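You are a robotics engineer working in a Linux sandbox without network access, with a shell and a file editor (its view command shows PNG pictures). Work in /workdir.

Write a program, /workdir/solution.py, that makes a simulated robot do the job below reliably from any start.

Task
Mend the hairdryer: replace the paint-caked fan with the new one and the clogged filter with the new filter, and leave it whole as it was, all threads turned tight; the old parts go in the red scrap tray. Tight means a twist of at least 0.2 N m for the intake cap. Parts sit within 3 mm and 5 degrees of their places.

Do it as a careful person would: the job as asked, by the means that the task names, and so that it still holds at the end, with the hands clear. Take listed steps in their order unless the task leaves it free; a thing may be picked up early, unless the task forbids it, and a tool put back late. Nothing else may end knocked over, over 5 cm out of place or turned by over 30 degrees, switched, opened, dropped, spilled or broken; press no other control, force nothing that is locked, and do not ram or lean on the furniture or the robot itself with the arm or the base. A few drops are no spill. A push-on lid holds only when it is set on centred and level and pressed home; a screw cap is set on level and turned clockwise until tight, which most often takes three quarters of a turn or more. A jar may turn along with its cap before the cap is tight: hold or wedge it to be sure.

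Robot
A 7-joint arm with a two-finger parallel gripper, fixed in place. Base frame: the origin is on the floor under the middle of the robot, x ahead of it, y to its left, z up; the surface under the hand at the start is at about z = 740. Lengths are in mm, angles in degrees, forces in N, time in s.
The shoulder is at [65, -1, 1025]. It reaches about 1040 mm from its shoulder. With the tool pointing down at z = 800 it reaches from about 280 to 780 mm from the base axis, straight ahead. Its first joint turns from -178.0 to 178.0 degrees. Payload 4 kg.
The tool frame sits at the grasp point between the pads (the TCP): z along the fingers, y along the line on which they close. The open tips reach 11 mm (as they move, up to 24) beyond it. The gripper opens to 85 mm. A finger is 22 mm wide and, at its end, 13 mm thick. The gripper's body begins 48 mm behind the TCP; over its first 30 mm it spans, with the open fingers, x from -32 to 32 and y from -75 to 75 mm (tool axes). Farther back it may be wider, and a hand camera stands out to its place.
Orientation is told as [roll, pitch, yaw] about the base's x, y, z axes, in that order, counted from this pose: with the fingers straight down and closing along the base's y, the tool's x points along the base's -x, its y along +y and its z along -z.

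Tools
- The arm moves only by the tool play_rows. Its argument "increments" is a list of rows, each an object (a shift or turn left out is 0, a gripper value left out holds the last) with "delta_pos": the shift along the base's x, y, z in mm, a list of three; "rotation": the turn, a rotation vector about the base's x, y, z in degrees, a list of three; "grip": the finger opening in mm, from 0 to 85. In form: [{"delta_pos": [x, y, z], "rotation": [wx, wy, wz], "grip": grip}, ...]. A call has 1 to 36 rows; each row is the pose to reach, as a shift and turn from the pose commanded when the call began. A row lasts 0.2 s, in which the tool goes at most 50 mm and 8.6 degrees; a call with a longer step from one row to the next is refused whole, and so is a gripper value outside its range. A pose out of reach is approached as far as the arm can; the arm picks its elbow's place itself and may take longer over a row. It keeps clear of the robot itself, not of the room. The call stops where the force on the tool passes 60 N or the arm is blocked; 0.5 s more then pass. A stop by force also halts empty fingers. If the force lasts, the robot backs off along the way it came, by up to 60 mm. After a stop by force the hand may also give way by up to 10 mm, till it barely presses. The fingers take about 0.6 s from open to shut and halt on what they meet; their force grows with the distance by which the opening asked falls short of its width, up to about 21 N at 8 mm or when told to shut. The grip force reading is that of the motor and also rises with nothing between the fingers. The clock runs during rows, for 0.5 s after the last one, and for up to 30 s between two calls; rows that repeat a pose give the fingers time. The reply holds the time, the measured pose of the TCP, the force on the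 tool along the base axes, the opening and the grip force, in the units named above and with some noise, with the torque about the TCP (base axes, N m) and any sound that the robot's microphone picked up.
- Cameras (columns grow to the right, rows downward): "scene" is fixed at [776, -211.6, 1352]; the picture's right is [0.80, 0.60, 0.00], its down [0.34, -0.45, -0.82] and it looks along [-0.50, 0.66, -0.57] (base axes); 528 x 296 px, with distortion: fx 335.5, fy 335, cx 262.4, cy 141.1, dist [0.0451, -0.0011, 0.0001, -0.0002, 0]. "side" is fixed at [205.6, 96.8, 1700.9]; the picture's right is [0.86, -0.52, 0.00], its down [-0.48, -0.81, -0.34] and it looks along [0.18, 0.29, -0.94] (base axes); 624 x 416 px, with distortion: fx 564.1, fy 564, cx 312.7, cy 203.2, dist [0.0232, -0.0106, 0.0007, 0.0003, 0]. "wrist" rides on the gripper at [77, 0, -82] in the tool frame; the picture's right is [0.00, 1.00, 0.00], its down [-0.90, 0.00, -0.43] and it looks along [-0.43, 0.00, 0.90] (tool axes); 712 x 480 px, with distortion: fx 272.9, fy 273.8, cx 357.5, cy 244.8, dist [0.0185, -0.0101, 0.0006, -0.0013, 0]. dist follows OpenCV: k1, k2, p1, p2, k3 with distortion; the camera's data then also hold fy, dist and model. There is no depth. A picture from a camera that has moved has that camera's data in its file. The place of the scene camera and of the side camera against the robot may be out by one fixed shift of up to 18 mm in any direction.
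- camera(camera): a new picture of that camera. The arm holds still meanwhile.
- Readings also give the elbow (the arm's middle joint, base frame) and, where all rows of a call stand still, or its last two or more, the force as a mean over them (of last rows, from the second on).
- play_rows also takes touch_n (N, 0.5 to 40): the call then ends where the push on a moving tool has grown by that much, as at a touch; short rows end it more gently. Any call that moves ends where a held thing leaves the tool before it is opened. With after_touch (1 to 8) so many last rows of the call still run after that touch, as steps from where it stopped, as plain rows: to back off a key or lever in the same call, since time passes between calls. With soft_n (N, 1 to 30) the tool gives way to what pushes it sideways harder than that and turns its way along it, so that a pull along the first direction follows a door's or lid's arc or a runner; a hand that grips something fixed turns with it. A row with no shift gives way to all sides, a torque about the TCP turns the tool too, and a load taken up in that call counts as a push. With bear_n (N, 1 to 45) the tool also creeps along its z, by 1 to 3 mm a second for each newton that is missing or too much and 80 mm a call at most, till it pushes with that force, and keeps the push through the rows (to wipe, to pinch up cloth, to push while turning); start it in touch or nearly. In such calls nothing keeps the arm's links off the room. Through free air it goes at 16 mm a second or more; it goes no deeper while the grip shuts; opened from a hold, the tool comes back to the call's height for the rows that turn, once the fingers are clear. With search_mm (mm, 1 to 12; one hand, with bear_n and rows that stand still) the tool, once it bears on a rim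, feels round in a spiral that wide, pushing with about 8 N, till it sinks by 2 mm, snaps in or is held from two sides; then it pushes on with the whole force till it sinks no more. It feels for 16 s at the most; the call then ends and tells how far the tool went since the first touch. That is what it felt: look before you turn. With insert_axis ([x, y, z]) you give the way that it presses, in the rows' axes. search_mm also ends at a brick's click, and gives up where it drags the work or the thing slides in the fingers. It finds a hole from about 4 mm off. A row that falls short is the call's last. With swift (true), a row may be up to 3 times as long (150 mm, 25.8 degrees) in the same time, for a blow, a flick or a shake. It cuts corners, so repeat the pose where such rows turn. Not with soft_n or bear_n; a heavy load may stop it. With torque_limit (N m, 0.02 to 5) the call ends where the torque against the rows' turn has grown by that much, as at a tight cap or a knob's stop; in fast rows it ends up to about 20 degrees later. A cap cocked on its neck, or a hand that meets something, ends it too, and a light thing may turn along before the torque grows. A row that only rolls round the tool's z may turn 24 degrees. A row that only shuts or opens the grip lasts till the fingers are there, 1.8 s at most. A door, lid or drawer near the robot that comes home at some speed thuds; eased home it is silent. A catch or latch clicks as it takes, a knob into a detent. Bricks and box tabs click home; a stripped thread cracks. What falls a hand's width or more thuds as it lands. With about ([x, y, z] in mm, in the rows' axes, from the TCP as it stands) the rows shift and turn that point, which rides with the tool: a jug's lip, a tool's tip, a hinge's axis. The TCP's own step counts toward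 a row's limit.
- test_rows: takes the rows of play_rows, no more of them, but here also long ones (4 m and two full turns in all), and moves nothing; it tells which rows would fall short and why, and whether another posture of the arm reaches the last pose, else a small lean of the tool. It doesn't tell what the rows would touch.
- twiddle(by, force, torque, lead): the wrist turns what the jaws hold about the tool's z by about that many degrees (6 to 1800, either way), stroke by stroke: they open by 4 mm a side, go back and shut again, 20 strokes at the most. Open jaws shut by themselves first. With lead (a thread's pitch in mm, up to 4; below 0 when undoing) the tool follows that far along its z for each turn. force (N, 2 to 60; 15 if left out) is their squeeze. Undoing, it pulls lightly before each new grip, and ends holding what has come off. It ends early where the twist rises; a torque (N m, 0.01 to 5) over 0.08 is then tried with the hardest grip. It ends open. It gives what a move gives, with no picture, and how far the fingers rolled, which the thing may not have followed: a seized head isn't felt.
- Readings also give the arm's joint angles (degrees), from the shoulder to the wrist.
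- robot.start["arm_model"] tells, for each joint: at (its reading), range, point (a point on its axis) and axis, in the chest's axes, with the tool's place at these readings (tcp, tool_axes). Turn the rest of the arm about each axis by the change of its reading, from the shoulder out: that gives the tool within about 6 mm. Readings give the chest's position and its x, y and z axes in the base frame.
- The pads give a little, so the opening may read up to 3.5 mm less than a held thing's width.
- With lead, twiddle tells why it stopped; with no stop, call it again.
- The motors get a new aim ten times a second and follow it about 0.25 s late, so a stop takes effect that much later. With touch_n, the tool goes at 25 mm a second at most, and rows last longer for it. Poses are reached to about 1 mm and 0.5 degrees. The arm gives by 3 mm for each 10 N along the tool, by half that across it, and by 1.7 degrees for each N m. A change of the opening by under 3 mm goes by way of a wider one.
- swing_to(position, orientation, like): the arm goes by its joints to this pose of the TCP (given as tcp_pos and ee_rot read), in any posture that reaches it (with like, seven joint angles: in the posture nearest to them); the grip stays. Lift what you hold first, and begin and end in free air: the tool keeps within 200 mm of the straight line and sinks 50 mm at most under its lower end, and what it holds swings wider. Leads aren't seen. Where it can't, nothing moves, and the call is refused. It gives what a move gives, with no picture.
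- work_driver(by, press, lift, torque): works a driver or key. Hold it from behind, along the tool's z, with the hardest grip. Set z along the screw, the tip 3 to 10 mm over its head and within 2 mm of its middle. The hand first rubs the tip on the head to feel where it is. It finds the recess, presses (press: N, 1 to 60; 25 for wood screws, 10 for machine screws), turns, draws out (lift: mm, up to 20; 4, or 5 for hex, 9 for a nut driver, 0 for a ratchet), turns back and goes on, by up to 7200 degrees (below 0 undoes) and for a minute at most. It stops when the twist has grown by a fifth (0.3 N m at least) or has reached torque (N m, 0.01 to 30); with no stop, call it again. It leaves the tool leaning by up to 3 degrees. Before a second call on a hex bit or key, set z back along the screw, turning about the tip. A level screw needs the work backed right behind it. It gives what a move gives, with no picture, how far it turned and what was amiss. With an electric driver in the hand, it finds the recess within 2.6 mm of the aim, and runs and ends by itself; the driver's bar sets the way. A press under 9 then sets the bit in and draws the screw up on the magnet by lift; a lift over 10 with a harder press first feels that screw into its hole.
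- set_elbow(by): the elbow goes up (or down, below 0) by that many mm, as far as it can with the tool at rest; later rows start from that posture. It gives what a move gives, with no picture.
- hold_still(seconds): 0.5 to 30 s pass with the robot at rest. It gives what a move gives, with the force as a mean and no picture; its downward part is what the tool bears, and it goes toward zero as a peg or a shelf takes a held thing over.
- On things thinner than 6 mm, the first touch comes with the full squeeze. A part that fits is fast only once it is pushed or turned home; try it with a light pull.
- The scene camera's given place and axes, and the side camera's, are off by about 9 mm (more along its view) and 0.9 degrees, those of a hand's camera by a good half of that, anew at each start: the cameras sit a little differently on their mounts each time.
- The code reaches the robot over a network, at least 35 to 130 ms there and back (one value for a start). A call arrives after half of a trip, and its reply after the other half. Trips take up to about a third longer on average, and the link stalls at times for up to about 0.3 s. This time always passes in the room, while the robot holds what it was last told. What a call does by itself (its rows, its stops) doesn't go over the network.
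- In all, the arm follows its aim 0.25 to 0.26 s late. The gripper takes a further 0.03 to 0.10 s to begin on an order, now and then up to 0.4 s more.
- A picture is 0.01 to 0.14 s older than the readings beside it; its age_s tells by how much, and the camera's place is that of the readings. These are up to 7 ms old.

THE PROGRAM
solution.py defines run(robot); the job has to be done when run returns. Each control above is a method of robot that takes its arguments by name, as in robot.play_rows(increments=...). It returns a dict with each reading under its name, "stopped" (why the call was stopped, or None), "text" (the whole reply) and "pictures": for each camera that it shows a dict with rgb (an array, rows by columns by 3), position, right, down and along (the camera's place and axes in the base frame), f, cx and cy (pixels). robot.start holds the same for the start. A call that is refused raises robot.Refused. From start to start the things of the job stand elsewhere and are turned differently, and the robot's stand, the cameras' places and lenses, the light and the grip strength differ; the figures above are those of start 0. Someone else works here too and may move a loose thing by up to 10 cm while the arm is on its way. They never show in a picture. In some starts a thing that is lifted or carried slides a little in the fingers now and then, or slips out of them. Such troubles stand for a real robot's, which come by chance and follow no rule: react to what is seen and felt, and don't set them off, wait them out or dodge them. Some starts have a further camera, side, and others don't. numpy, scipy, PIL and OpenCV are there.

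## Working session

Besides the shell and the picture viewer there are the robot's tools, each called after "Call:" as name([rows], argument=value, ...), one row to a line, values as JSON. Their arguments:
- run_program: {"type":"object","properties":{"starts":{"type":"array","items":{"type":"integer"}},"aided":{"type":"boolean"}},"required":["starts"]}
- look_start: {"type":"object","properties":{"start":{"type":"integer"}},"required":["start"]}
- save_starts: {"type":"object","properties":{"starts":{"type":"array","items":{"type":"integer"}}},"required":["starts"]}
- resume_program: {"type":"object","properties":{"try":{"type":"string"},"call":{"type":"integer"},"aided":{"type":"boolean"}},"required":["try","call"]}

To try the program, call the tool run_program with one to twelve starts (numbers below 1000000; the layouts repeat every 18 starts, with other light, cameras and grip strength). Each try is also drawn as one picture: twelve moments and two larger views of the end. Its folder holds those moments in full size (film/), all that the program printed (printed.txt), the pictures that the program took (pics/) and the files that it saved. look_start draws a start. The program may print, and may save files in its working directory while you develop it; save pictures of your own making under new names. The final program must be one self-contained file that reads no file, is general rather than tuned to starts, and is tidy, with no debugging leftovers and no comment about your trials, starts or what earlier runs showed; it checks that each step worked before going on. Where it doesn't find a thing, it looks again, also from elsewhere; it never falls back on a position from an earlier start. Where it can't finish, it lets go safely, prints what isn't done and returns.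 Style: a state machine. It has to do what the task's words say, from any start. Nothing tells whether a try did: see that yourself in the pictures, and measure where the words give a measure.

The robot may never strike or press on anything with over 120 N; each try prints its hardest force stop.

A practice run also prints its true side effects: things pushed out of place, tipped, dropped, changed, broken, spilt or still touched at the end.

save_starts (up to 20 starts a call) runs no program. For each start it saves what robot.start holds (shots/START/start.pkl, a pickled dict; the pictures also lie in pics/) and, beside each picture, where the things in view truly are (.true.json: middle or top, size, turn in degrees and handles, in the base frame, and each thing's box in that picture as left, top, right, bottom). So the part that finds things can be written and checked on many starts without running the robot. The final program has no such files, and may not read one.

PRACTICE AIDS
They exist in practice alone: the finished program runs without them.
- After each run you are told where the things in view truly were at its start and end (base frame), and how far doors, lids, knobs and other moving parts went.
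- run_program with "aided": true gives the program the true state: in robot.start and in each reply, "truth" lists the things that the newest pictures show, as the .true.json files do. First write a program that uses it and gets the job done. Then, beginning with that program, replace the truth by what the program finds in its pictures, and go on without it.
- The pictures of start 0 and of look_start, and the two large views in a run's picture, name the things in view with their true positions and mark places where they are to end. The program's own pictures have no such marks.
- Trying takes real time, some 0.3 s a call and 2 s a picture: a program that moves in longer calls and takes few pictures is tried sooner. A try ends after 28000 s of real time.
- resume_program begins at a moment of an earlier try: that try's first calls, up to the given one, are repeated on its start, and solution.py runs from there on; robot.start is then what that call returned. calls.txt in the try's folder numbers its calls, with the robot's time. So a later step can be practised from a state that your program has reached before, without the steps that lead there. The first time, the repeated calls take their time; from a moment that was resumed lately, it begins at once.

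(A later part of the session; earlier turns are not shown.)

```bash
cd /workdir; cat src/i_job.py
```

```text
# ---------------------------------------------------------------- the state machine

State = enum.Enum("State", "FIND_BENCH SURVEY NEXT_STEP SEARCH LOCATE GRASP UNSCREW LIFT CARRY ALIGN LOWER TIGHTEN "
                           "SET_DOWN VERIFY FINAL_CHECK RECOVER GIVE_UP REPORT DONE")
Place = enum.Enum("Place", "BOARD TRAY DRYER")

# Hand poses round the holder: to the right, away from the robot, height over the table, wrist turn, lean to the right.
SURVEY_POSES = [(35, -50, 320, 140, 0), (35, -50, 260, 100, 25), (35, -50, 260, 20, -25),
                (-145, -40, 260, 0, 25), (-145, -40, 260, 80, -25), (-145, -40, 260, 140, 0)]
SEARCH_POSES = [(-130, -30, 300, 90, 0), (-130, -30, 300, -70, 0), (150, -30, 300, -70, 0), (150, -30, 300, 90, 0),
                (0, -110, 300, 0, 0), (0, 40, 300, 150, 0), (-320, -30, 340, 90, 0), (330, -30, 340, -70, 0)]

MOST_TROUBLES, MOST_STATES = 7, 120     # for each part


class Repair:
    """Each state is a method that does one step, checks it, and returns the next state."""

    def __init__(self, robot):
        self.robot = robot
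        self.arm = Arm(robot)
        self.camera = HandCamera(robot, self.arm)
        self.errors = (Trouble, robot.Refused, ValueError, cv2.error)
        self.holder = self.bench = None
        self.part = self.place = None       # the step at hand: which part is to go where
        self.held = None                    # the part's frame in the tool's, while the fingers have it
        self.width = 0.0                    # the fingers' opening on it
        self.aside = self.twists = None     # against its measured seat, for the next tries at fitting it
        self.hover = None                   # the tool's pose with the part just over that seat
        self.view_from_above = None
        self.troubles, self.states = collections.Counter(), collections.Counter()
        self.given_up = []

    def run(self):
        state = State.FIND_BENCH
        while state is not State.DONE:
            self.states[self.part] += 1
            spent = self.troubles[self.part] > MOST_TROUBLES or self.states[self.part] > MOST_STATES
            if spent and self.part not in self.given_up:
                state = State.GIVE_UP
            try:
                state = getattr(self, state.name.lower())()
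            except self.errors as trouble:
                print(f"Trouble in {state.name}: {trouble}")
                self.troubles[self.part] += 1
                state = State.RECOVER

    # -- moving and looking

    def above(self, tool):
        """The pose at a height where the hand, and a part even if it has slid down in it, pass over the dryer."""
        cap = self.bench.dryer.pos[2] if self.bench else TABLE + 190
        height = cap + (68 if self.held is None else 98) + 0.6 * max(angle_between(tool.z, -UP) - 20, 0)
        return self.arm.within_reach(Frame(np.array([*tool.pos[:2], max(height, tool.pos[2])]), tool.axes))

    def rise(self):
        top = self.above(self.arm.aim)
        if top.pos[2] - self.arm.aim.pos[2] > 10:
            self.arm.move(top, step=25)

    def travel(self, tool, grip=None):
        self.rise()
        goal = self.above(tool)
        if norm(goal.pos - self.arm.aim.pos) > 4 or norm(turn_vector(goal.axes @ self.arm.aim.axes.T)) > 4 or grip:
            self.arm.move(goal, grip=grip)

    def choose(self, options):
        """The best of the options, or None. The more troubles there were with this part, the more the choice varies."""
        troubles = self.troubles[self.part]
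        chance = np.random.default_rng(troubles)
        found = list(rated(self.arm, self.bench, self.part, options))
        return min(found, key=lambda pair: pair[1] + 4 * troubles * chance.random())[0] if found else None

    def look_from(self, right, away, height, wrist, lean):
        """A picture from a pose round the holder; after troubles, from a little aside."""
        troubles, bearing = self.troubles[self.part], self.arm.bearing(self.holder)
        pos = self.holder + (right + 10 * troubles * (-1) ** troubles) * level(bearing - 90) + away * level(bearing)
        pos[2] = TABLE + height
        up = turn(level(bearing) * lean) @ UP
        self.travel(Frame(pos, Frame.standing(pos, up, self.arm.bearing(pos) - 180 + wrist).axes @ TOOL_DOWN), 85)
        return self.camera.look()

    def look_closely(self, place):
        """Pictures of a place from up to three sides."""
        views = []
        for side in (0, 120, 240):
            option = self.choose(close_looks(self.arm, place, self.arm.bearing(place) + 60 + side))
            if option is not None:
                self.travel(option.tool, option.opening)
                self.arm.move(option.tool)
                views.append(self.camera.look())
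        return views

    def wide_views(self):
        """Sets of pictures of the room: those at the start, then new ones with the arm swung to either side."""
        if not self.troubles[None]:
            yield [View(picture) for picture in self.robot.start["pictures"].values()]
        first = self.arm.bearing(self.arm.aim.pos)
        for swing in (0, 45, 90, 45, 0, -45, -90, -135):
            bearing = np.clip(first + swing, -150, 150)
            pos = np.array([*(self.arm.shoulder + 450 * level(bearing))[:2], TABLE + 370])
            self.travel(Frame(pos, turn(UP * (bearing - 60)) @ TOOL_DOWN))
            yield [self.camera.look(), View(self.robot.camera(camera="scene")["pictures"]["scene"])]

    # -- the part at hand

    def plan_grasp(self):
        if fallen(self.part.pose):
            option = self.choose(righting_grasps(self.part))
        else:
            option = self.choose(grasps(self.part, (0,) if self.bench.seated(self.part) else (0, 8, -8, 15, -15, 22, -22, 30, -30)))
        if option is None:
            raise Trouble(f"the hand finds no way to the {self.part.name}")
        return option

    def plan_seating(self):
        """The part's turn on its seat that suits the hand best, or None if it isn't held well enough to be fitted."""
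        part, seat = self.part, self.bench.seat(self.part)
        slid = self.held.along(part.kind.hold).pos - UP * part.kind.depth
        if abs(slant(self.held)) > 33 or norm(slid) > 13:
            return None
        option = self.choose(Option(seat.spun(spin) @ self.held.inverse(), self.width + RELEASE, 0)
                             for spin in range(0, 360, part.kind.spin_step))
        return option and heading((seat.inverse() @ option.tool @ self.held).axes[:, 0])

    def plan_placing(self):
        spots_for = self.bench.tray_spots if self.place is Place.TRAY else self.bench.free_spots
        option = self.choose(placings(self.part, self.held, self.width + RELEASE, spots_for(self.part)))
        if option is None:
            raise Trouble(f"there is no room to set the {self.part.name} down")
        return option

    def look_with_part(self):
        """Measures the part in the fingers, where it may have slid and turned.
        Returns the view of what lies past it, and whether the measure is good."""
        part, view = self.part, self.camera.look()
        if self.arm.opening < 4:
            raise Trouble(f"the {part.name} has left the fingers")
        far = [Frame(self.held.pos + [x, 0, z], turn(Y * swing) @ self.held.axes)
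               for x, z, swing in box((-12, 0, 12), (0, 12, 24), range(-60, 61, 20))]
        fits = []
        for guesses, leeway, tries in (([self.held], [2, 1, 3, 0.7, 1], 6), ([self.held], [5, 1.5, 9, 3, 12], 20),
                                       (far, [6, 1.5, 6, 3, 10], 2)):
            if all(fit.score < CLEAR for fit in fits):
                fits.append(fit_shape(part.shape, [view], [view.tool @ guess for guess in guesses],
                                      [*leeway, min(part.kind.spin_leeway, 4)], tries, axes=view.tool.axes))
        best = fits[np.argmax([fit.score - 0.03 * stage for stage, fit in enumerate(fits)])]
        if best.score >= SURE:
            self.held = view.tool.inverse() @ best.frame
        return view.behind((view.tool @ self.held).points(solid * 1.1) for solid in part.solids), best.score >= SURE

    def held_height(self):
        return self.bench.height_over_seat(self.part, self.arm.tool @ self.held)

    def open_fingers(self):
        if self.held is not None:
            self.part.pose, self.held = self.arm.tool @ self.held, None
        self.arm.grip(min(max(self.width + RELEASE, self.arm.opening), 85))

    def let_go(self):
        self.open_fingers()
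        way = self.bench.dryer.z if self.bench.on_dryer(self.part) else UP
        self.arm.move(self.arm.aim.shifted(way * 45), step=12)

    # -- states

    def find_bench(self):
        self.arm.untwist()
        for views in self.wide_views():
            self.holder = find_holder(views)
            if self.holder is not None:
                return State.SURVEY
        raise Trouble("the dryer in its holder was not found")

    def survey(self):
        views = [self.look_from(*pose) for pose in SURVEY_POSES]
        self.bench = Bench(views, self.camera.calibrate(views), self.holder)
        return State.NEXT_STEP

    def next_step(self):
        """Finds the first part that isn't where it is to end, or one that has to come off the dryer before."""
        bench = self.bench
        order = [part for part in (bench.old_filter, bench.old_fan, bench.new_fan, bench.new_filter, bench.cap)
                 if part not in self.given_up]
        self.part = next((part for part in order if part.pose is None), None)
        if self.part is not None:
            return State.SEARCH
        self.part = next((part for part in order if not bench.done(part)), None)
        if self.part is None:
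            return State.FINAL_CHECK
        self.place = Place.TRAY if self.part.scrap else Place.DRYER
        outermost = bench.outermost()
        if (bench.on_dryer(self.part) or not self.part.scrap) and outermost in bench.parts[:bench.parts.index(self.part)]:
            self.part, self.place = outermost, Place.TRAY if outermost.scrap else Place.BOARD
        return State.LOCATE

    def search(self):
        """Looks over the bench from several places for a lost part, and closely at what might be it."""
        part, bench, examined = self.part, self.bench, []
        for pose in sorted(SEARCH_POSES, key=lambda pose: abs(pose[0] - self.side_of_hand())):
            view = self.look_from(*pose)
            fits = [bench.best_stance(part, [view], place, tries=2) for place in bench.likely_places(part, [view])]
            places = [fit.frame.pos for fit in sorted(fits, key=lambda fit: -fit.score) if fit.score > SURE][:2]
            if bench.find_on_dryer(part, [view]):
                return State.NEXT_STEP
            for place in places:
                if all(norm(place - other) > 20 for other in examined):
                    examined.append(place)
                    views = [view] + self.look_closely(place)
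                    fit = bench.best_stance(part, views, np.array([*place[:2], bench.floor]), tries=5)
                    if fit.evidence > 45 and bench.believe(part, fit):
                        return State.NEXT_STEP
        raise Trouble(f"the {part.name} was not found")

    def side_of_hand(self):
        return np.dot(self.arm.aim.pos - self.holder, level(self.arm.bearing(self.holder) - 90))

    def locate(self):
        """Goes over the part and sees whether it is there."""
        part, bench = self.part, self.bench
        expected, option = part.pose, self.plan_grasp()
        self.travel(option.tool, option.opening)
        view = self.view_from_above = self.camera.look()
        if bench.on_dryer(part):
            bench.follow_dryer(view)
            found = bench.find_on_dryer(part, [view])
        else:
            found = bench.follow(part, [view]) or bench.find_standing(part, [view])
        if not found:
            part.pose = None
            raise Trouble(f"the {part.name} is not where it was")
        if bench.seated(part) and part.kind is FAN:
            bench.shaft_spin = wrap(heading((bench.dryer.inverse() @ part.pose).axes[:, 0]), part.kind.spin_step)
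        if bench.seated(part) and self.place is Place.DRYER and part is not bench.cap:
            part.fitted = True
            return State.NEXT_STEP
        return State.GRASP if norm(part.pose.pos - expected.pos) < 12 else State.LOCATE

    def grasp(self):
        """Lowers the fingers round the part and closes them. A loose part is watched on the way, as it may be moved."""
        part, bench, arm = self.part, self.bench, self.arm
        loose = not bench.on_dryer(part)
        if bench.seated(part):
            part.pose = Frame(bench.seat(part).pos, tip_over(part.pose.z, bench.dryer.z) @ part.pose.axes)
        if loose:
            option = self.plan_grasp()
            self.travel(option.tool, option.opening)
            arm.move(option.tool.shifted(UP * 48))
            before, view = part.pose, self.camera.look()
            if not bench.follow(part, [view]) or norm(part.pose.pos - before.pos) > 8:
                bench.find_standing(part, [view])
                return State.LOCATE
            bench.follow(part, [self.view_from_above, view])
        option, way = self.plan_grasp(), UP if loose else bench.dryer.z
        if norm(turn_vector(option.tool.axes @ arm.aim.axes.T)) > 30:
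            self.travel(option.tool)
        arm.move(option.tool.shifted(way * 38), grip=option.opening)
        if arm.feel(-way * 38, push=5, step=5) and norm(arm.tool.pos - option.tool.pos) > 5:
            raise Trouble(f"the fingers met something on the way to the {part.name}")
        arm.line_up(option.tool, 0.8)
        if loose:
            before = part.pose
            if not bench.follow(part, [self.camera.look()], (3, 3, 1.5, 1.5, 1.5)) or norm(part.pose.pos - before.pos) > 3:
                return State.LOCATE
        self.width, part.fitted = option.width, False
        if abs(arm.grip(0) - self.width) > 4.5:
            raise Trouble(f"the fingers did not close on the {part.name}")
        held = arm.tool.inverse() @ part.pose
        self.held = Frame(held.pos * [1, 0, 1], held.axes)
        self.aside, self.twists = FIRST_ASIDE, list(SEATING_TWISTS)
        if not loose:
            bench.dryer_views = []
        return State.UNSCREW if part is bench.cap and not loose else State.LIFT

    def unscrew(self):
        held, self.held = self.held, None
        for _ in range(3):
            stopped = self.arm.twiddle(by=-1000, lead=-THREAD_PITCH, force=20)
            if "come off" in stopped and abs(self.arm.opening - self.width) < 4.5:
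                self.held = held
                return State.LIFT
        raise Trouble("the cap did not come off its thread")

    def lift(self):
        part, arm = self.part, self.arm
        if self.bench.on_dryer(part):
            if arm.feel(self.bench.dryer.z * max(part.kind.entry + 5 - self.held_height(), 5), push=4, step=4):
                self.open_fingers()
                raise Trouble(f"the {part.name} does not lift off freely")
        else:
            arm.move(arm.aim.shifted(UP * 30), step=10)
        part.pose = None
        return State.CARRY if self.place is Place.DRYER else State.SET_DOWN

    def carry(self):
        """Brings the held part over the dryer. If it lies badly in the fingers, it is set down for a new grip."""
        spin = self.plan_seating()
        if spin is None:
            return State.SET_DOWN
        self.travel(self.bench.seat(self.part).spun(spin) @ self.held.inverse())
        return State.ALIGN

    def align(self):
        """Measures the held part and the dryer, and brings the one just over its seat on the other."""
        part, kind, bench, arm = self.part, self.part.kind, self.bench, self.arm
        twist = self.twists.pop(0) * (kind is FAN)
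        for _ in range(2):
            view, measured = self.look_with_part()
            spin = self.plan_seating()
            if not measured or spin is None:
                raise Trouble(f"the {part.name} has shifted too far in the fingers")
            if not bench.follow_dryer(view):
                raise Trouble("the dryer is not seen in its holder")
            seat = bench.seat(part).nudged([*self.aside, kind.entry + 4, 0, 0, spin + twist])
            self.hover = seat @ self.held.inverse()
            if norm(self.hover.pos - arm.tool.pos) > 3 or norm(turn_vector(self.hover.axes @ arm.tool.axes.T)) > 2:
                arm.move(self.hover, step=5, touch_n=6)
            arm.line_up(self.hover)
        return State.LOWER

    def lower(self):
        """Lowers the held part onto the dryer. Where it catches, it is lifted for a try further to that side."""
        part, kind, bench, arm = self.part, self.part.kind, self.bench, self.arm
        up, bench.dryer_views = bench.dryer.z, []
        arm.creep(self.hover, -up, kind.entry + 9)
        self.look_with_part()
        if self.held_height() < kind.slack + kind.thread:
            if part is bench.cap:
                return State.TIGHTEN
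            self.let_go()
            return State.VERIFY
        caught = arm.tool @ self.held
        side = arm.rim_side(-up, caught.along(-kind.foot).pos)
        seat = bench.seat(part)
        self.aside = (0.7 * seat.local(caught.pos) + side @ seat.axes / max(norm(side), 12))[:2]
        arm.move(arm.aim.shifted(up * max(kind.entry + 16 - self.held_height(), 8)), step=4)
        if not self.twists:
            raise Trouble(f"the {part.name} does not go onto its seat")
        return State.ALIGN

    def tighten(self):
        """Turns the cap tight, with the tool on the thread's axis."""
        arm, dryer = self.arm, self.bench.dryer
        cap = self.part.pose = arm.tool @ self.held
        self.held = None
        centred = Frame(dryer.along(dryer.local(cap.pos)[2] + CAP.hold).pos, tip_over(arm.tool.z, -dryer.z) @ arm.tool.axes)
        if norm((centred.pos - arm.tool.pos)[:2]) > 1.8 or angle_between(centred.z, arm.tool.z) > 2:
            self.open_fingers()
            arm.move(centred, step=3)
            arm.line_up(centred)
        for _ in range(3):
            if "torque asked" in arm.twiddle(by=900, lead=THREAD_PITCH, torque=CAP_TORQUE, force=20):
                self.let_go()
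                return State.VERIFY
        raise Trouble("the cap did not get tight")

    def set_down(self):
        """Sets the held part down: in the tray if it is to go there, or else on a free spot of the board."""
        part, bench, arm = self.part, self.bench, self.arm
        option = self.plan_placing()
        for _ in range(3):
            self.travel(option.tool)
            view, measured = self.look_with_part()
            if self.place is Place.TRAY and not bench.follow_tray(view):
                raise Trouble("the tray is not in sight")
            for other in bench.parts:
                if other.pose is not None and not bench.on_dryer(other) and norm((other.pose.pos - arm.aim.pos)[:2]) < 200:
                    if not bench.follow(other, [view]):
                        bench.find_standing(other, [view])
            option = self.plan_placing()
            if norm((option.tool.pos - arm.aim.pos)[:2]) < 60:
                break
        self.travel(option.tool)
        arm.move(option.tool.shifted(UP * 45), step=25)
        surface = part.lowest(option.tool @ self.held)
        if not (arm.feel(-UP * 35, push=3, step=5) or arm.feel(-UP * 25, push=2.5, step=2)):
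            raise Trouble(f"the {part.name} met no surface")
        if arm.tool.pos[2] - option.tool.pos[2] > 9:
            if self.look_with_part()[1] and part.lowest(arm.tool @ self.held) > surface + 9:
                raise Trouble(f"something is in the way of the {part.name}")
        self.let_go()
        return State.VERIFY

    def verify(self):
        """Sees where the part is that was let go."""
        part, bench = self.part, self.bench
        view = self.camera.look()
        if bench.on_dryer(part):
            part.pose = bench.seat(part)
            bench.follow_dryer(view)
            if not bench.find_on_dryer(part, [view]) or not bench.seated(part):
                raise Trouble(f"the {part.name} does not sit home")
            part.fitted = True
        elif not bench.follow(part, [view]) or fallen(part.pose):
            part.pose = None
        return State.NEXT_STEP

    def final_check(self):
        """Looks into the tray once more."""
        bench = self.bench
        option = self.choose(close_looks(self.arm, bench.tray.pos, heading(bench.tray.axes[:, 0])))
        self.travel(option.tool if option else Frame(bench.tray.pos, self.arm.aim.axes), 85)
        view = self.camera.look()
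        bench.follow_tray(view)
        scrap = [part for part in bench.parts if part.scrap and part not in self.given_up]
        for part in scrap:
            if not bench.follow(part, [view]):
                part.pose = None
        return State.REPORT if all(map(bench.in_tray, scrap)) else State.NEXT_STEP

    def recover(self):
        """Gets the hand clear and free. What was fitted last may have been knocked, so it is looked at again."""
        arm, bench = self.arm, self.bench
        arm.rest(1.0)
        arm.aim = arm.tool
        if bench is None:
            return State.FIND_BENCH
        if bench.outermost() not in (None, bench.cap):
            bench.outermost().fitted = False
        if self.held is not None:
            self.part.pose = None
            if arm.opening > 4:
                self.rise()
                return State.SET_DOWN
            self.held = None
        self.open_fingers()
        self.rise()
        return State.NEXT_STEP

    def give_up(self):
        """Lets go of the part at a surface. Goes on with the rest if it is only scrap that is out of the way."""
        part, bench, arm = self.part, self.bench, self.arm
        self.given_up.append(part)
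        arm.aim = arm.tool
        if self.held is not None and arm.opening > 4:
            with contextlib.suppress(*self.errors):
                for place, _ in bench.free_spots(part)[:1]:
                    self.travel(Frame(place, tip_over(arm.aim.z, -UP) @ arm.aim.axes))
            with contextlib.suppress(*self.errors):
                arm.feel(-UP * (arm.aim.pos[2] - TABLE), push=3, step=5)
        with contextlib.suppress(*self.errors):
            self.open_fingers()
            self.rise()
        return State.NEXT_STEP if part is not None and part.scrap and not bench.on_dryer(part) else State.REPORT

    def report(self):
        if self.bench is None:
            print("Not done: the dryer and the tray were not made out, and nothing was touched.")
        elif all(map(self.bench.done, self.bench.parts)):
            print("The dryer has its new fan and filter, its cap is tight, and the old parts lie in the tray.")
        else:
            print("Not done: " + "; ".join(f"the {part.name} is not " + ("in the tray" if part.scrap else "fitted")
                                           for part in self.bench.parts if not self.bench.done(part)))
        return State.DONE


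def run(robot):
    Repair(robot).run()
```

```bash
cd /workdir; cat src/a_geom.py src/b_arm.py src/c_view.py src/d_calib.py
```

```text
import collections
import contextlib
import copy
import enum
import itertools
from dataclasses import dataclass

import cv2
import numpy as np
from scipy.optimize import least_squares
from scipy.sparse import coo_matrix
from scipy.sparse.csgraph import connected_components
from scipy.spatial import cKDTree
from scipy.spatial.transform import Rotation

# ---------------------------------------------------------------- geometry

X, Y, UP = np.eye(3)
TOOL_DOWN = np.diag([-1.0, 1.0, -1.0])


class Trouble(Exception):
    """A step did not work; the state machine decides what to do about it."""


def norm(v):
    return float(np.linalg.norm(v))


def unit(v):
    return np.asarray(v, float) / norm(v)


def wrap(angle, period=360.0):
    return (angle + period / 2) % period - period / 2


def turn(vector):
    """Rotation matrix of a rotation vector in degrees."""
    return cv2.Rodrigues(np.radians(np.asarray(vector, float)))[0]


def turn_vector(matrix):
    return Rotation.from_matrix(matrix).as_rotvec(degrees=True)


def angle_between(a, b):
    return float(np.degrees(np.arctan2(norm(np.cross(a, b)), np.dot(a, b))))


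def tip_over(start, end):
    """The shortest rotation that takes one direction to another."""
    axis = np.cross(start, end)
    if norm(axis) < 1e-9:
        return np.eye(3) if np.dot(start, end) > 0 else turn(180 * X)
    return turn(unit(axis) * angle_between(start, end))


def heading(v):
    return float(np.degrees(np.arctan2(v[1], v[0])))


def level(angle):
    return np.array([np.cos(np.radians(angle)), np.sin(np.radians(angle)), 0.0])


@dataclass(frozen=True)
class Frame:
    """A place and three axes (the matrix's columns). A part's z runs from its foot to its top."""
    pos: np.ndarray
    axes: np.ndarray

    @staticmethod
    def standing(pos, up=UP, spin=0.0):
        return Frame(np.asarray(pos, float), tip_over(UP, unit(up)) @ turn(UP * spin))

    @property
    def z(self):
        return self.axes[:, 2]

    def __matmul__(self, other):
        return Frame(self.pos + self.axes @ other.pos, self.axes @ other.axes)

    def inverse(self):
        return Frame(-self.axes.T @ self.pos, self.axes.T)

    def points(self, local):
        return self.pos + np.asarray(local, float) @ self.axes.T

    def local(self, points):
        return (np.asarray(points, float) - self.pos) @ self.axes

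    def shifted(self, by):
        return Frame(self.pos + by, self.axes)

    def along(self, distance):
        return self.shifted(self.z * distance)

    def spun(self, angle):
        return Frame(self.pos, self.axes @ turn(UP * angle))

    def nudged(self, change):
        """Shifted by the first three numbers and turned by the last three, in its own axes."""
        return self @ Frame(np.asarray(change[:3], float), turn(change[3:6]))


ORIGIN = Frame(np.zeros(3), np.eye(3))


# ---------------------------------------------------------------- the arm

class Arm:
    """Moves the tool between frames and keeps track of the pose that was last commanded."""

    WRIST_TURN, WRIST_BEND = 155.0, 112.0

    def __init__(self, robot):
        self.robot = robot
        model = robot.start["arm_model"]
        joints = np.array(model["point"])
        self.shoulder = np.array([*joints[0, :2], joints[1, 2]]) + robot.start["chest position"]
        self.upper_arm, self.forearm = norm(joints[3] - joints[1]), norm(joints[5] - joints[3])
        self.tool_length = norm(model["tcp"] - joints[5])
        self.bias = np.zeros(3)
        self.note(robot.start)
        self.aim = self.tool

    def note(self, reply):
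        self.reply = reply
        axes = Rotation.from_euler("xyz", reply["ee_rot"], degrees=True).as_matrix() @ TOOL_DOWN
        self.tool = Frame(reply["tcp_pos"] + self.bias, axes)
        self.opening = reply["gripper_width"]
        return reply

    def bearing(self, pos):
        return heading(pos - self.shoulder)

    def wrist_turn(self, tool):
        """About what the last joint reads in this pose with the elbow up."""
        flat = tip_over(-tool.z, UP) @ tool.axes @ TOOL_DOWN
        return wrap(heading(flat[:, 0]) - self.bearing(tool.pos) + 180)

    def spare_reach(self, tool):
        return self.upper_arm + self.forearm - norm(tool.along(-self.tool_length).pos - self.shoulder)

    def wrist_bend(self, tool):
        """The angle between the forearm and the tool in this pose with the elbow up."""
        line = tool.along(-self.tool_length).pos - self.shoulder
        cosine = (norm(line) ** 2 + self.forearm ** 2 - self.upper_arm ** 2) / (2 * norm(line) * self.forearm)
        dip = np.degrees(np.arccos(np.clip(cosine, -1, 1)))
        return angle_between(turn(level(heading(line) + 90) * dip) @ line, tool.z)

    def within_reach(self, tool, pivot=None):
        """The pose, leant outward about the pivot by as much as the arm's length asks."""
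        pivot = tool.pos if pivot is None else pivot
        lean = turn(2.0 * np.cross(level(self.bearing(tool.pos)), UP))
        for _ in range(25):
            if self.spare_reach(tool) >= 18:
                break
            tool = Frame(pivot + lean @ (tool.pos - pivot), lean @ tool.axes)
        return tool

    def path(self, goal, step):
        """Poses from the aim to the goal, turning the way round that the last joint allows."""
        start = self.aim
        last_joint = self.reply["joint angles"][6]
        now = last_joint + wrap(self.wrist_turn(start) - last_joint)
        yaw = now + self.bearing(start.pos) - 180
        swing = self.wrist_turn(goal) + self.bearing(goal.pos) - 180 - yaw
        if abs(wrap(swing)) < 12:
            swing = wrap(swing)
        degrees = abs(swing) + 1.15 * angle_between(start.z, goal.z)
        count = int(max(1, np.ceil(norm(goal.pos - start.pos) / step), np.ceil(degrees / 8)))
        return [Frame(start.pos + (goal.pos - start.pos) * t,
                      Frame.standing(UP, -start.z * (1 - t) - goal.z * t, yaw + swing * t).axes @ TOOL_DOWN)
                for t in np.arange(1, count + 1) / count]

    def play(self, poses, grip=None, **options):
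        """One call. Returns why it stopped, or None."""
        rows = [{"delta_pos": (p.pos - self.aim.pos).tolist(),
                 "rotation": turn_vector(p.axes @ self.aim.axes.T).tolist()} for p in poses]
        if grip is not None:
            rows = [dict(row, grip=float(grip)) for row in rows]
        stopped = self.note(self.robot.play_rows(increments=rows, **options))["stopped"]
        if not stopped:
            self.aim = poses[-1]
        elif "touch_n" in options and norm(poses[-1].pos - self.aim.pos) > 1:
            way = unit(poses[-1].pos - self.aim.pos)
            self.aim = self.aim.shifted(way * np.dot(self.tool.pos - self.aim.pos, way))
        else:
            self.aim = self.tool
        return stopped

    def follow(self, poses, grip=None, **options):
        while poses:
            count = 1
            while count < min(len(poses), 36) and norm(turn_vector(poses[count].axes @ self.aim.axes.T)) < 165:
                count += 1
            stopped = self.play(poses[:count], grip, **options)
            if stopped:
                return stopped
            poses = poses[count:]
        return None

    def move(self, goal, step=35.0, grip=None, **options):
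        """A move through free air."""
        stopped = self.follow(self.path(goal, step), grip, **options)
        if stopped:
            raise Trouble(f"a move was stopped: {stopped}")
        if norm(self.tool.pos - goal.pos) > 10 or angle_between(self.tool.z, goal.z) > 6:
            raise Trouble("a move fell short")

    def feel(self, shift, push, step):
        """Shifts the tool until the force on it changes by the push. Tells whether it did."""
        count = int(max(1, np.ceil(norm(shift) / step)))
        stopped = self.follow([self.aim.shifted(shift * (i + 1) / count) for i in range(count)], touch_n=push)
        if stopped and "force on the tool changed" not in stopped:
            raise Trouble(f"a careful move was stopped: {stopped}")
        return bool(stopped)

    def line_up(self, goal, tolerance=0.4):
        """Works off what the joints' friction leaves of a small move through free air."""
        for _ in range(4):
            miss, twist = goal.pos - self.tool.pos, turn_vector(goal.axes @ self.tool.axes.T)
            if (norm(miss) <= tolerance and norm(twist) < 0.5) or norm(miss) > 8:
                break
            if self.play([Frame(self.aim.pos + 0.8 * miss, turn(0.7 * twist) @ self.aim.axes)]):
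                raise Trouble("a small correction was stopped")

    def creep(self, start, way, length):
        """Goes along the way from the start till it touches something, steering back onto that line now and then."""
        for stretch in np.diff([0, 3, *np.arange(7, length - 2, 10), length]):
            miss = start.pos - self.tool.pos
            aside = miss - way * np.dot(miss, way)
            if self.feel(way * stretch + 0.7 * aside * (norm(aside) > 0.25), 3.0, 2.0):
                break

    def rim_side(self, way, middle):
        """Presses lightly on what was touched. The torque tells where that lies, aside from the given middle."""
        self.play([self.aim.shifted(way * 3.5)])
        force = np.array(self.reply["force"])
        torque = 1000 * np.array(self.reply["wrist_torque"]) + np.cross(self.tool.pos - middle, force)
        return np.cross(torque, way) / max(-np.dot(force, way), 4.0)

    def untwist(self):
        """From a posture with the elbow far to one side, in which the first joint soon meets its end,
        swings to one with the elbow over the line from the shoulder to the hand."""
        if abs(self.reply["joint angles"][2]) < 50:
            return
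        bearing = self.bearing(self.aim.pos)
        goal = Frame(np.array([*(self.shoulder + 420 * level(bearing))[:2], max(self.aim.pos[2], self.shoulder[2] + 85)]),
                     turn(UP * (bearing - 60)) @ TOOL_DOWN)
        with contextlib.suppress(self.robot.Refused):
            self.note(self.robot.swing_to(position=(goal.pos - self.bias).tolist(), orientation=[0, 0, bearing - 60],
                                          like=[bearing, 15, 0, 80, 0, 85, self.wrist_turn(goal)]))
            self.aim = self.tool if self.reply["stopped"] else goal

    def rest(self, seconds):
        self.note(self.robot.hold_still(seconds=seconds))

    def shift_frame(self, bias):
        """From here on, poses count in a frame that is shifted against the readings."""
        self.aim = self.aim.shifted(bias - self.bias)
        self.bias = bias
        self.note(self.reply)

    def grip(self, opening):
        self.play([self.aim], grip=opening)
        return self.opening

    def twiddle(self, **arguments):
        """Turns what the fingers are round. Returns why it stopped."""
        self.note(self.robot.twiddle(**arguments))
        self.aim = self.tool
        return self.reply["stopped"] or ""


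# ---------------------------------------------------------------- pictures

class View:
    """A picture with its camera. The correction is the camera's true frame within the given one."""

    def __init__(self, picture, correction=None):
        self.rgb = np.ascontiguousarray(picture["rgb"][..., :3], np.uint8)
        axes = np.column_stack([picture["right"], picture["down"], picture["along"]])
        self.given = Frame(np.array(picture["position"], float), Rotation.from_matrix(axes).as_matrix())
        self.frame = self.given if correction is None else self.given @ correction
        self.focal = np.array([picture["f"], picture.get("fy", picture["f"])], float)
        self.centre = np.array([picture["cx"], picture["cy"]], float)
        self.lens = np.zeros(5)
        if picture.get("dist") is not None:
            self.lens[:len(picture["dist"][:5])] = picture["dist"][:5]
        self.size = np.array(self.rgb.shape[1::-1])
        self.smooth = cv2.GaussianBlur(self.rgb.astype(np.float32), (0, 0), 0.6)
        self.blind = []

    def project(self, points):
        local = self.frame.local(points)
        slopes = local[..., :2] / np.maximum(local[..., 2:], 1.0)
        x, y = np.moveaxis(np.clip(slopes, -2, 2), -1, 0)
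        k1, k2, p1, p2, k3 = self.lens
        r2 = np.minimum(x * x + y * y, 3.0)
        radial = r2 * (k1 + r2 * (k2 + r2 * k3))
        bend = np.stack([x * radial + 2 * p1 * x * y + p2 * (r2 + 2 * x * x),
                         y * radial + p1 * (r2 + 2 * y * y) + 2 * p2 * x * y], -1)
        return (slopes + bend) * self.focal + self.centre

    def slopes(self, pixels):
        """Pixels as x/z and y/z in the camera's axes."""
        matrix = np.array([[self.focal[0], 0, self.centre[0]], [0, self.focal[1], self.centre[1]], [0, 0, 1]])
        return cv2.undistortPoints(np.reshape(pixels, (-1, 1, 2)).astype(float), matrix, self.lens).reshape(-1, 2)

    def behind(self, solids):
        """The same view, blind where these solids stand in it."""
        view = copy.copy(self)
        ahead = [solid[self.frame.local(solid)[:, 2] > 2] for solid in solids]
        view.blind = self.blind + [Outline(self.project(solid)) for solid in ahead if len(solid) > 3]
        return view

    def shows(self, pixels, margin=2):
        return np.all((pixels >= margin) & (pixels < self.size - 1 - margin), axis=-1)


def sample(image, pixels):
    """Bilinear lookup of a float picture at an array of pixels."""
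    x = np.clip(pixels[..., 0], 0, image.shape[1] - 1.001)
    y = np.clip(pixels[..., 1], 0, image.shape[0] - 1.001)
    column, row = x.astype(int), y.astype(int)
    fx, fy = x - column, y - row
    if image.ndim == 3:
        fx, fy = fx[..., None], fy[..., None]
    return ((image[row, column] * (1 - fx) + image[row, column + 1] * fx) * (1 - fy)
            + (image[row + 1, column] * (1 - fx) + image[row + 1, column + 1] * fx) * fy)


# ---------------------------------------------------------------- the hand camera's mount

def match_features(views):
    """Spots seen in two views, as (view, x, y) twice per row."""
    sift = cv2.SIFT_create(nfeatures=2500, contrastThreshold=0.012, enable_precise_upscale=True)
    found = [sift.detectAndCompute(cv2.cvtColor(v.rgb, cv2.COLOR_RGB2GRAY), None) for v in views]
    rows = []
    for (i, (spots_i, looks_i)), (j, (spots_j, looks_j)) in itertools.combinations(enumerate(found), 2):
        if min(len(spots_i), len(spots_j)) >= 2:
            rows += [(i, *spots_i[a.queryIdx].pt, j, *spots_j[a.trainIdx].pt)
                     for a, b in cv2.BFMatcher().knnMatch(looks_i, looks_j, k=2) if a.distance < 0.75 * b.distance]
    rows = np.unique(np.reshape(rows, (-1, 6)), axis=0)
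    return rows[np.linalg.norm(rows[:, 1:3] - rows[:, 4:6], axis=1) > 3]


class Sightings:
    """Pixels in several views, each belonging to a numbered spot in the room."""

    def __init__(self, views, seen, spot):
        self.views, self.view, self.spot = views, seen[:, 0].astype(int), spot
        self.rays = np.ones((len(seen), 3))
        for i in np.unique(self.view):
            self.rays[self.view == i, :2] = views[i].slopes(seen[self.view == i, 1:])
        self.rays /= np.linalg.norm(self.rays, axis=1, keepdims=True)

    def cross(self, correction):
        """Where each spot's rays come nearest, and by how many pixels each ray misses that place."""
        eyes = [v.given @ correction for v in self.views]
        origins = np.array([e.pos for e in eyes])[self.view]
        rays = np.einsum("nij,nj->ni", np.array([e.axes for e in eyes])[self.view], self.rays)
        across = np.eye(3) - rays[:, :, None] * rays[:, None, :]
        left = np.tile(1e-9 * np.eye(3), (self.spot.max() + 1, 1, 1))
        right = np.zeros((len(left), 3, 1))
        np.add.at(left, self.spot, across)
        np.add.at(right, self.spot, across @ origins[:, :, None])
        points = np.linalg.solve(left, right)[..., 0]
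        reach = points[self.spot] - origins
        depth = np.sum(reach * rays, axis=1, keepdims=True)
        misses = np.linalg.norm(reach - depth * rays, axis=1) * self.views[0].focal[0] / np.maximum(depth[:, 0], 60)
        return points, np.where(depth[:, 0] > 60, misses, 50.0)

    def adjust(self, change, scale):
        expected = np.array([10.0, 10.0, 10.0, 1.0, 1.0, 1.0])

        def residuals(x):
            return np.concatenate([self.cross(ORIGIN.nudged(x))[1], 0.3 * scale * x / expected])
        return least_squares(residuals, change, loss="cauchy", f_scale=scale, x_scale=expected, max_nfev=40).x


def calibrate(views):
    """The mount's correction that makes the views agree, and the spots in the room that they share."""
    matches = match_features(views)
    if len(matches) < 80:
        raise Trouble("the pictures have too little in common")
    pairs = Sightings(views, matches.reshape(-1, 3), np.arange(2 * len(matches)) // 2)
    change = pairs.adjust(pairs.adjust(np.zeros(6), 3.0), 0.8)
    matches = matches[pairs.cross(ORIGIN.nudged(change))[1][::2] < 0.8]
    if len(matches) < 80:
        raise Trouble("too few spots agree between the pictures")
    seen, ends = np.unique(matches.reshape(-1, 3), axis=0, return_inverse=True)
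    links = coo_matrix((np.ones(len(matches)), tuple(ends.reshape(-1, 2).T)), shape=(len(seen),) * 2)
    tracks = Sightings(views, seen, connected_components(links, directed=False)[1])
    correction = ORIGIN.nudged(tracks.adjust(tracks.adjust(change, 0.8), 0.35))
    points, misses = tracks.cross(correction)
    return correction, points[np.bincount(tracks.spot, misses > 0.6) == 0]
```

```bash
cd /workdir; cat src/e_fit.py src/f_things.py
```

```text
# ---------------------------------------------------------------- fitting shapes to edges

def circle(radius, height, count=48):
    angles = np.linspace(0, 2 * np.pi, count, endpoint=False)
    return np.column_stack([radius * np.cos(angles), radius * np.sin(angles), np.full(count, float(height))])


def drum(radius, low, high, top_radius=None):
    return np.vstack([circle(radius, low), circle(top_radius or radius, high)])


def box(xs, ys, zs):
    return np.array(list(itertools.product(xs, ys, zs)), float)


class Outline:
    """The convex outline of some corners in a picture."""

    def __init__(self, pixels):
        order = cv2.convexHull(pixels.astype(np.float32), returnPoints=False)[:, 0]
        self.order = np.append(order, order[0])
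        self.corners = pixels[self.order]
        sides = np.diff(self.corners, axis=0)
        self.lengths = np.maximum(np.linalg.norm(sides, axis=1), 1e-6)
        self.normals = sides[:, ::-1] * [1, -1] / self.lengths[:, None]

    def covers(self, pixels, margin):
        offsets = np.sum(self.corners[:-1] * self.normals, axis=1)
        return np.all(pixels @ self.normals.T < offsets + margin, axis=1)

    def spread(self, points, spacing):
        """Evenly spaced places between the corners' points, and the outward direction at each."""
        ends = np.concatenate([[0], np.cumsum(self.lengths)])
        places = np.arange(spacing / 2, ends[-1], spacing)
        side = np.searchsorted(ends, places) - 1
        share = ((places - ends[side]) / self.lengths[side])[:, None]
        return points[self.order[side]] * (1 - share) + points[self.order[side + 1]] * share, self.normals[side]


@dataclass(frozen=True)
class Layer:
    """Convex solids whose common outline shows as an edge. The cue is the colour step from outside
    to inside, or None for any step. A marking lies on a face that looks up (1) or down (-1)."""
    solids: list
    cue: tuple = None
    marking: int = 0
    shows: bool = True


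def visible_edges(layers, frame, view, spacing):
    """Points of the shape on edges that the view shows, their normals and their cues. Earlier layers hide later ones."""
    eye = frame.local(view.frame.pos)
    hiding, found = [], [(np.zeros((0, 3)), np.zeros((0, 2)), np.zeros((0, 3)))]
    for layer in layers:
        if layer.marking and layer.marking * (eye[2] - layer.solids[0][0, 2]) < 0.3 * norm(eye):
            continue
        outlines = [Outline(view.project(frame.points(solid))) for solid in layer.solids]
        for solid, outline in zip(layer.solids if layer.shows else (), outlines):
            points, normals = outline.spread(solid, spacing)
            pixels = view.project(frame.points(points))
            free = view.shows(pixels)
            for other in hiding + [o for o in outlines if o is not outline] + view.blind:
                free &= ~other.covers(pixels + normals, 1.0)
            found.append((points[free], normals[free], np.tile(layer.cue or (0, 0, 0), (free.sum(), 1))))
        if not layer.marking:
            hiding += outlines
    return [np.vstack(column) for column in zip(*found)]


def nearest_edges(view, pixels, normals, cues, reach):
    """How far along each normal the picture has a fitting edge, and how clear that is, from 0 to 1."""
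    steps = np.arange(-np.ceil(2 * reach) - 3, np.ceil(2 * reach) + 4) / 2
    colours = sample(view.smooth, pixels[:, None] + steps[None, :, None] * normals[:, None])
    changes = colours[:, :-4] - colours[:, 4:]
    strength = np.where(cues.any(axis=1)[:, None], np.einsum("nsc,nc->ns", changes, cues),
                        np.linalg.norm(changes, axis=2) / np.sqrt(3))
    strength /= 0.09 * colours.mean(axis=(1, 2))[:, None] + 4
    before, here, after = strength[:, :-2], strength[:, 1:-1], strength[:, 2:]
    offsets = steps[3:-3] + 0.25 * (before - after) / np.minimum(before - 2 * here + after, -1e-6)
    peaks = np.where((here >= before) & (here > after), np.maximum(here, 0), 0)
    best = np.argmax(np.sqrt(peaks) * np.exp(-(steps[3:-3] / reach) ** 2), axis=1)
    rows = np.arange(len(best))
    return np.clip(offsets[rows, best], -reach - 1, reach + 1), np.minimum(peaks[rows, best], 1.0) ** 2


@dataclass(frozen=True)
class Fit:
    frame: Frame
    score: float        # the share of the shape's edges that the pictures show
    count: int          # how many places on its edges were in sight
    change: np.ndarray

    @property
    def evidence(self):
        """For choosing between poses that show different amounts of edge."""
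        return self.count * (self.score - 0.35)


def refine(shape, views, guess, leeway, axes, change, reaches, spacing):
    """Moves a shape, in a few rounds of shrinking reach, till its edges lie on the pictures' edges."""
    axes = guess.axes if axes is None else axes

    def moved(by):
        return Frame(guess.pos + axes @ by[:3], turn(axes @ by[3:]) @ guess.axes)

    for reach_mm in reaches:
        prior = np.diag(1 / (np.square(leeway) + 0.5 * change ** 2))
        frame, probes = moved(change), [moved(change + 0.01 * step) for step in np.eye(6)]
        left, right, hits = prior.copy(), -prior @ change, np.zeros(0)
        for view in views:
            depth = view.frame.local(frame.pos)[2]
            points, normals, cues = visible_edges(shape if depth > 50 else [], frame, view, spacing)
            if len(points) == 0:
                continue
            reach = max(1.8, reach_mm * view.focal[0] / depth)
            pixels = view.project(frame.points(points))
            offsets, clear = nearest_edges(view, pixels, normals, cues, reach)
            slopes = 100 * np.sum((view.project([p.points(points) for p in probes]) - pixels) * normals, axis=2)
            weights = np.sqrt(1.5 * spacing / len(points)) * clear / (1 + (offsets / (0.3 * reach)) ** 2)
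            left += slopes * weights @ slopes.T
            right += slopes @ (weights * offsets)
            hits = np.append(hits, clear * np.exp(-offsets ** 2))
        change = change + np.linalg.solve(left, right)
    return Fit(moved(change), hits.sum() / max(len(hits), 100 / spacing), len(hits), change)


def fit_shape(shape, views, guesses, leeway, tries=1, reach=4.0, axes=None):
    """The pose near one of the guesses that fits the views best. The leeway tells how far a guess may be
    off, along and about the axes (its own, if none are given); each guess is tried from several places spread
    over it. Close-set markings can be mistaken for each other, so a shape with them is also tried from its outline."""
    starts = leeway * (2 * ((np.arange(tries)[:, None] * np.sqrt([2, 3, 5, 7, 11, 13]) + 0.5) % 1) - 1)
    outline = [layer for layer in shape if not layer.marking]
    rough = []
    for guess, start, variant in itertools.product(guesses, starts, [shape, outline][:1 + (len(shape) - len(outline) > 1)]):
        change = refine(variant, views, guess, leeway, axes, start, (reach, reach, reach / 2), 5.0).change
        rough.append((refine(shape, views, guess, leeway, axes, change, (1.2, 0.8), 5.0), guess))
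    rough.sort(key=lambda pair: -pair[0].score)
    return max((refine(shape, views, guess, leeway, axes, fit.change, (2.0, 1.5, 1.0, 0.8, 0.8), 2.5)
                for fit, guess in rough[:2]), key=lambda fit: fit.score)


# ---------------------------------------------------------------- the things and their measures

TABLE = 740.0
BOARD_THICKNESS = 6.0
DRYER_HEIGHT = 154.2            # from the board to the middle of the cap, with the dryer in its holder
THREAD_PITCH = 3.0
CAP_TORQUE = 0.32
RELEASE = 10.0                  # how much wider than a part the fingers open to let it go
MOST_LEAN = 48.0                # of the tool, from pointing straight down
CAMERA_PLACE = (77, 0, -82)     # in the tool's frame
SURE, SURE_AT_FIRST_SIGHT = 0.42, 0.48      # the least scores of fits that are believed
CLEAR = 0.62                                # the score beyond which no better fit is sought

SEATING_TWISTS = (0, 0, 0, 12, -12, 24, -24, 0)     # one for each try at fitting a part; they matter to the fan alone
FIRST_ASIDE = (0, 0)

YELLOW, PURPLE, RED = (0.5, 0.5, -1.0), (0.3, -1.0, 0.7), (1.0, -0.5, -0.5)
LIGHT, DARK, BLACK_ON_PURPLE = (0.33, 0.33, 0.33), (-0.33, -0.33, -0.33), (-0.45, 0.4, -0.75)
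PALE, COOL = (-0.6, 0.0, 1.3), (-1.0, 0.0, 0.6)


def fan_shape(cue):
    blade = box((6, 19), (-6.7, 6.7), (-0.55, 0.55)) @ turn(36 * X).T - 6.8 * UP
    return [Layer([drum(7, -12, 13)] + [blade @ turn(UP * angle).T for angle in range(0, 360, 60)], cue)]


def handle_solid():
    section = circle(1, 0, 16)[:, [2, 0, 1]]
    section = np.sign(section) * np.abs(section) ** 0.6 * [0, 11.8, 18.1] - 52.3 * UP
    return np.vstack([section + 20 * X, section + 80 * X])


def hand_solids(opening):
    """Fingers, knuckles and palm, in the tool's frame."""
    tip, solids = finger_reach(opening), [box((-30, 30), (-36, 36), (-52, -70))]
    for side in (-1, 1):
        pad = side * opening / 2
        solids += [np.vstack([box((-11, 11), (pad, pad + 8 * side), (tip - 1,)),
                              box((-11, 11), (pad, pad + 17 * side), (tip - 14, tip - 40))]),
                   np.vstack([box((-14, 14), (pad + 2 * side, pad + 32 * side), (tip - 42,)),
                              box((-14, 14), (12 * side, 75 * side), (-60,))])]
    return solids


def finger_reach(opening):
    return 24 - 13 * (np.clip(opening, 0, 85) / 85) ** 2.2


def hand_balls(opening):
    """Balls (x, y, z, radius) that enclose the hand, its camera and the wrist."""
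    tip, pad = finger_reach(opening), opening / 2
    balls = [(0, 0, -80, 36), (84, 0, -96, 25), (-42, 0, -120, 20)] + [(0, 0, z, 44) for z in range(-300, -100, 45)]
    for side in (-1, 1):
        balls += [(x, side * (pad + 6.5), tip - back, 7.5) for x in (-4.5, 4.5) for back in (6.5, 18, 30)]
        balls += [(0, side * (47 + 0.17 * opening), z, 15) for z in (-48, -72)]
        balls += [(0, side * (pad + 14), tip - 48, 17), (58, side * 28, -150, 28)]
    return np.array(balls, float)


def block(xs, ys, zs, spacing=6.0):
    """Points that fill a box."""
    return box(*(np.linspace(low, high, int(np.ceil((high - low) / spacing)) + 1) for low, high in (xs, ys, zs)))


def post(radius, low, high):
    """Points that fill a drum."""
    return np.vstack([circle(r, z, int(r) + 3) for r in np.arange(radius, 0, -7) for z in np.linspace(low, high, int((high - low) / 6) + 2)])


CAP_SHAPE = ([Layer([circle(radius, 24.7)], None, 1) for radius in (25.0, 21.12, 17.8, 13.62, 10.34, 6.21)]
             + [Layer([drum(28.63, -23.9, 24.7)], DARK)])
FILTER_SHAPE = [Layer([circle(21.45, 18.8)], DARK, 1), Layer([drum(24, 13.7, 18.8)]),
                Layer([drum(22.9, -15.45, 13.7)]), Layer([drum(24.15, -17.9, -15.45)])]
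CLOGGED_SHAPE = [Layer([drum(24, -17.9, 18.8)])]
TRAY_SHAPE = [Layer([box((-55, 55), (-80, 80), (2, 22))], RED)]
TRAY_BULK = np.vstack([block(xs, ys, (0, 22)) for side in (-1, 1)
                       for xs, ys in ((sorted((50 * side, 55 * side)), (-80, 80)), ((-55, 55), sorted((75 * side, 80 * side))))])

# The dryer's frame lies in the middle of its screwed-on cap, with x along the handle.
BODY_SHAPE = [Layer([drum(20.8, -14.1, -13.6)], LIGHT), Layer([drum(24.5, -24.3, -16.7)], BLACK_ON_PURPLE),
              Layer([np.vstack([drum(28.9, -67, -24.3), circle(25.5, -82.5)]), handle_solid()], PURPLE)]
BODY_BOXES = [((-54, 108), (-51, 51), (-155, -138)), ((-42, 42), (-42, 42), (-138, -105)),
              ((35, 75), (-32, 32), (-138, -38)), ((20, 142), (-24, 36), (-80, -28))]
BODY_BULK = np.vstack([post(30, -105, -14)] + [block(*sides) for sides in BODY_BOXES])


@dataclass(frozen=True)
class Kind:
    """What the parts of one sort share. Heights count along the part's axis from its frame."""
    radius: float
    foot: float
    top: float
    width: float        # where the fingers close on it when it stands
    hold: float         # height of that place
    depth: float        # how far beyond the TCP that place lies
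    girth: float        # where the fingers close on it when it has fallen over
    waist: float        # height of that place
    lying: float        # its tilt when it lies on its side
    seat: float         # height of its frame in the dryer's when it is fitted
    slack: float        # how far over its seat it may seem to be when it is fitted
    entry: float        # how far over its seat it first can meet the dryer
    thread: float = 0   # how far over its seat its thread may hold it up
    spin_step: int = 15

    @property
    def spin_leeway(self):
        return 30 if self is FAN else 0.01


CAP = Kind(radius=29, foot=24.3, top=24.7, width=58, hold=4, depth=0, girth=58, waist=0, lying=90,
           seat=0, slack=1.6, entry=47, thread=8)
FILTER = Kind(radius=24, foot=18.5, top=18.8, width=48, hold=5, depth=6, girth=47, waist=0, lying=90,
              seat=2.4, slack=1.5, entry=17)
FAN = Kind(radius=20, foot=12, top=13, width=14, hold=7.5, depth=17.5, girth=38, waist=-6.8, lying=127,
           seat=2.3, slack=2.6, entry=13, spin_step=60)     # its shaft has six sides


@dataclass(eq=False)
class Part:
    name: str
    kind: Kind
    shape: list
    colour: tuple           # how it stands out from the bench, as weights of the logarithms of red, green and blue
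    scrap: bool = False
    pose: Frame = None      # where it was last seen; None while it is held or lost
    fitted: bool = False

    @property
    def solids(self):
        return [solid for layer in self.shape if not layer.marking for solid in layer.solids]

    @property
    def bulk(self):
        return self.pose.points(post(self.kind.radius, -self.kind.foot, self.kind.top))

    def lowest(self, pose):
        return pose.points(np.vstack(self.solids))[:, 2].min()

    def stances(self, place):
        """The ways in which it can rest on a surface at this place; the first is upright."""
        turns = [np.eye(3), turn(180 * Y)] + [turn(UP * way) @ turn(Y * self.kind.lying) for way in range(0, 360, 36)]
        return [Frame(place - UP * self.lowest(Frame(np.zeros(3), axes)), axes) for axes in turns]


def fallen(pose):
    return angle_between(pose.z, UP) > 35


def raised(shape, height):
    return [Layer([solid + UP * height for solid in layer.solids], layer.cue, layer.marking) for layer in shape]
```

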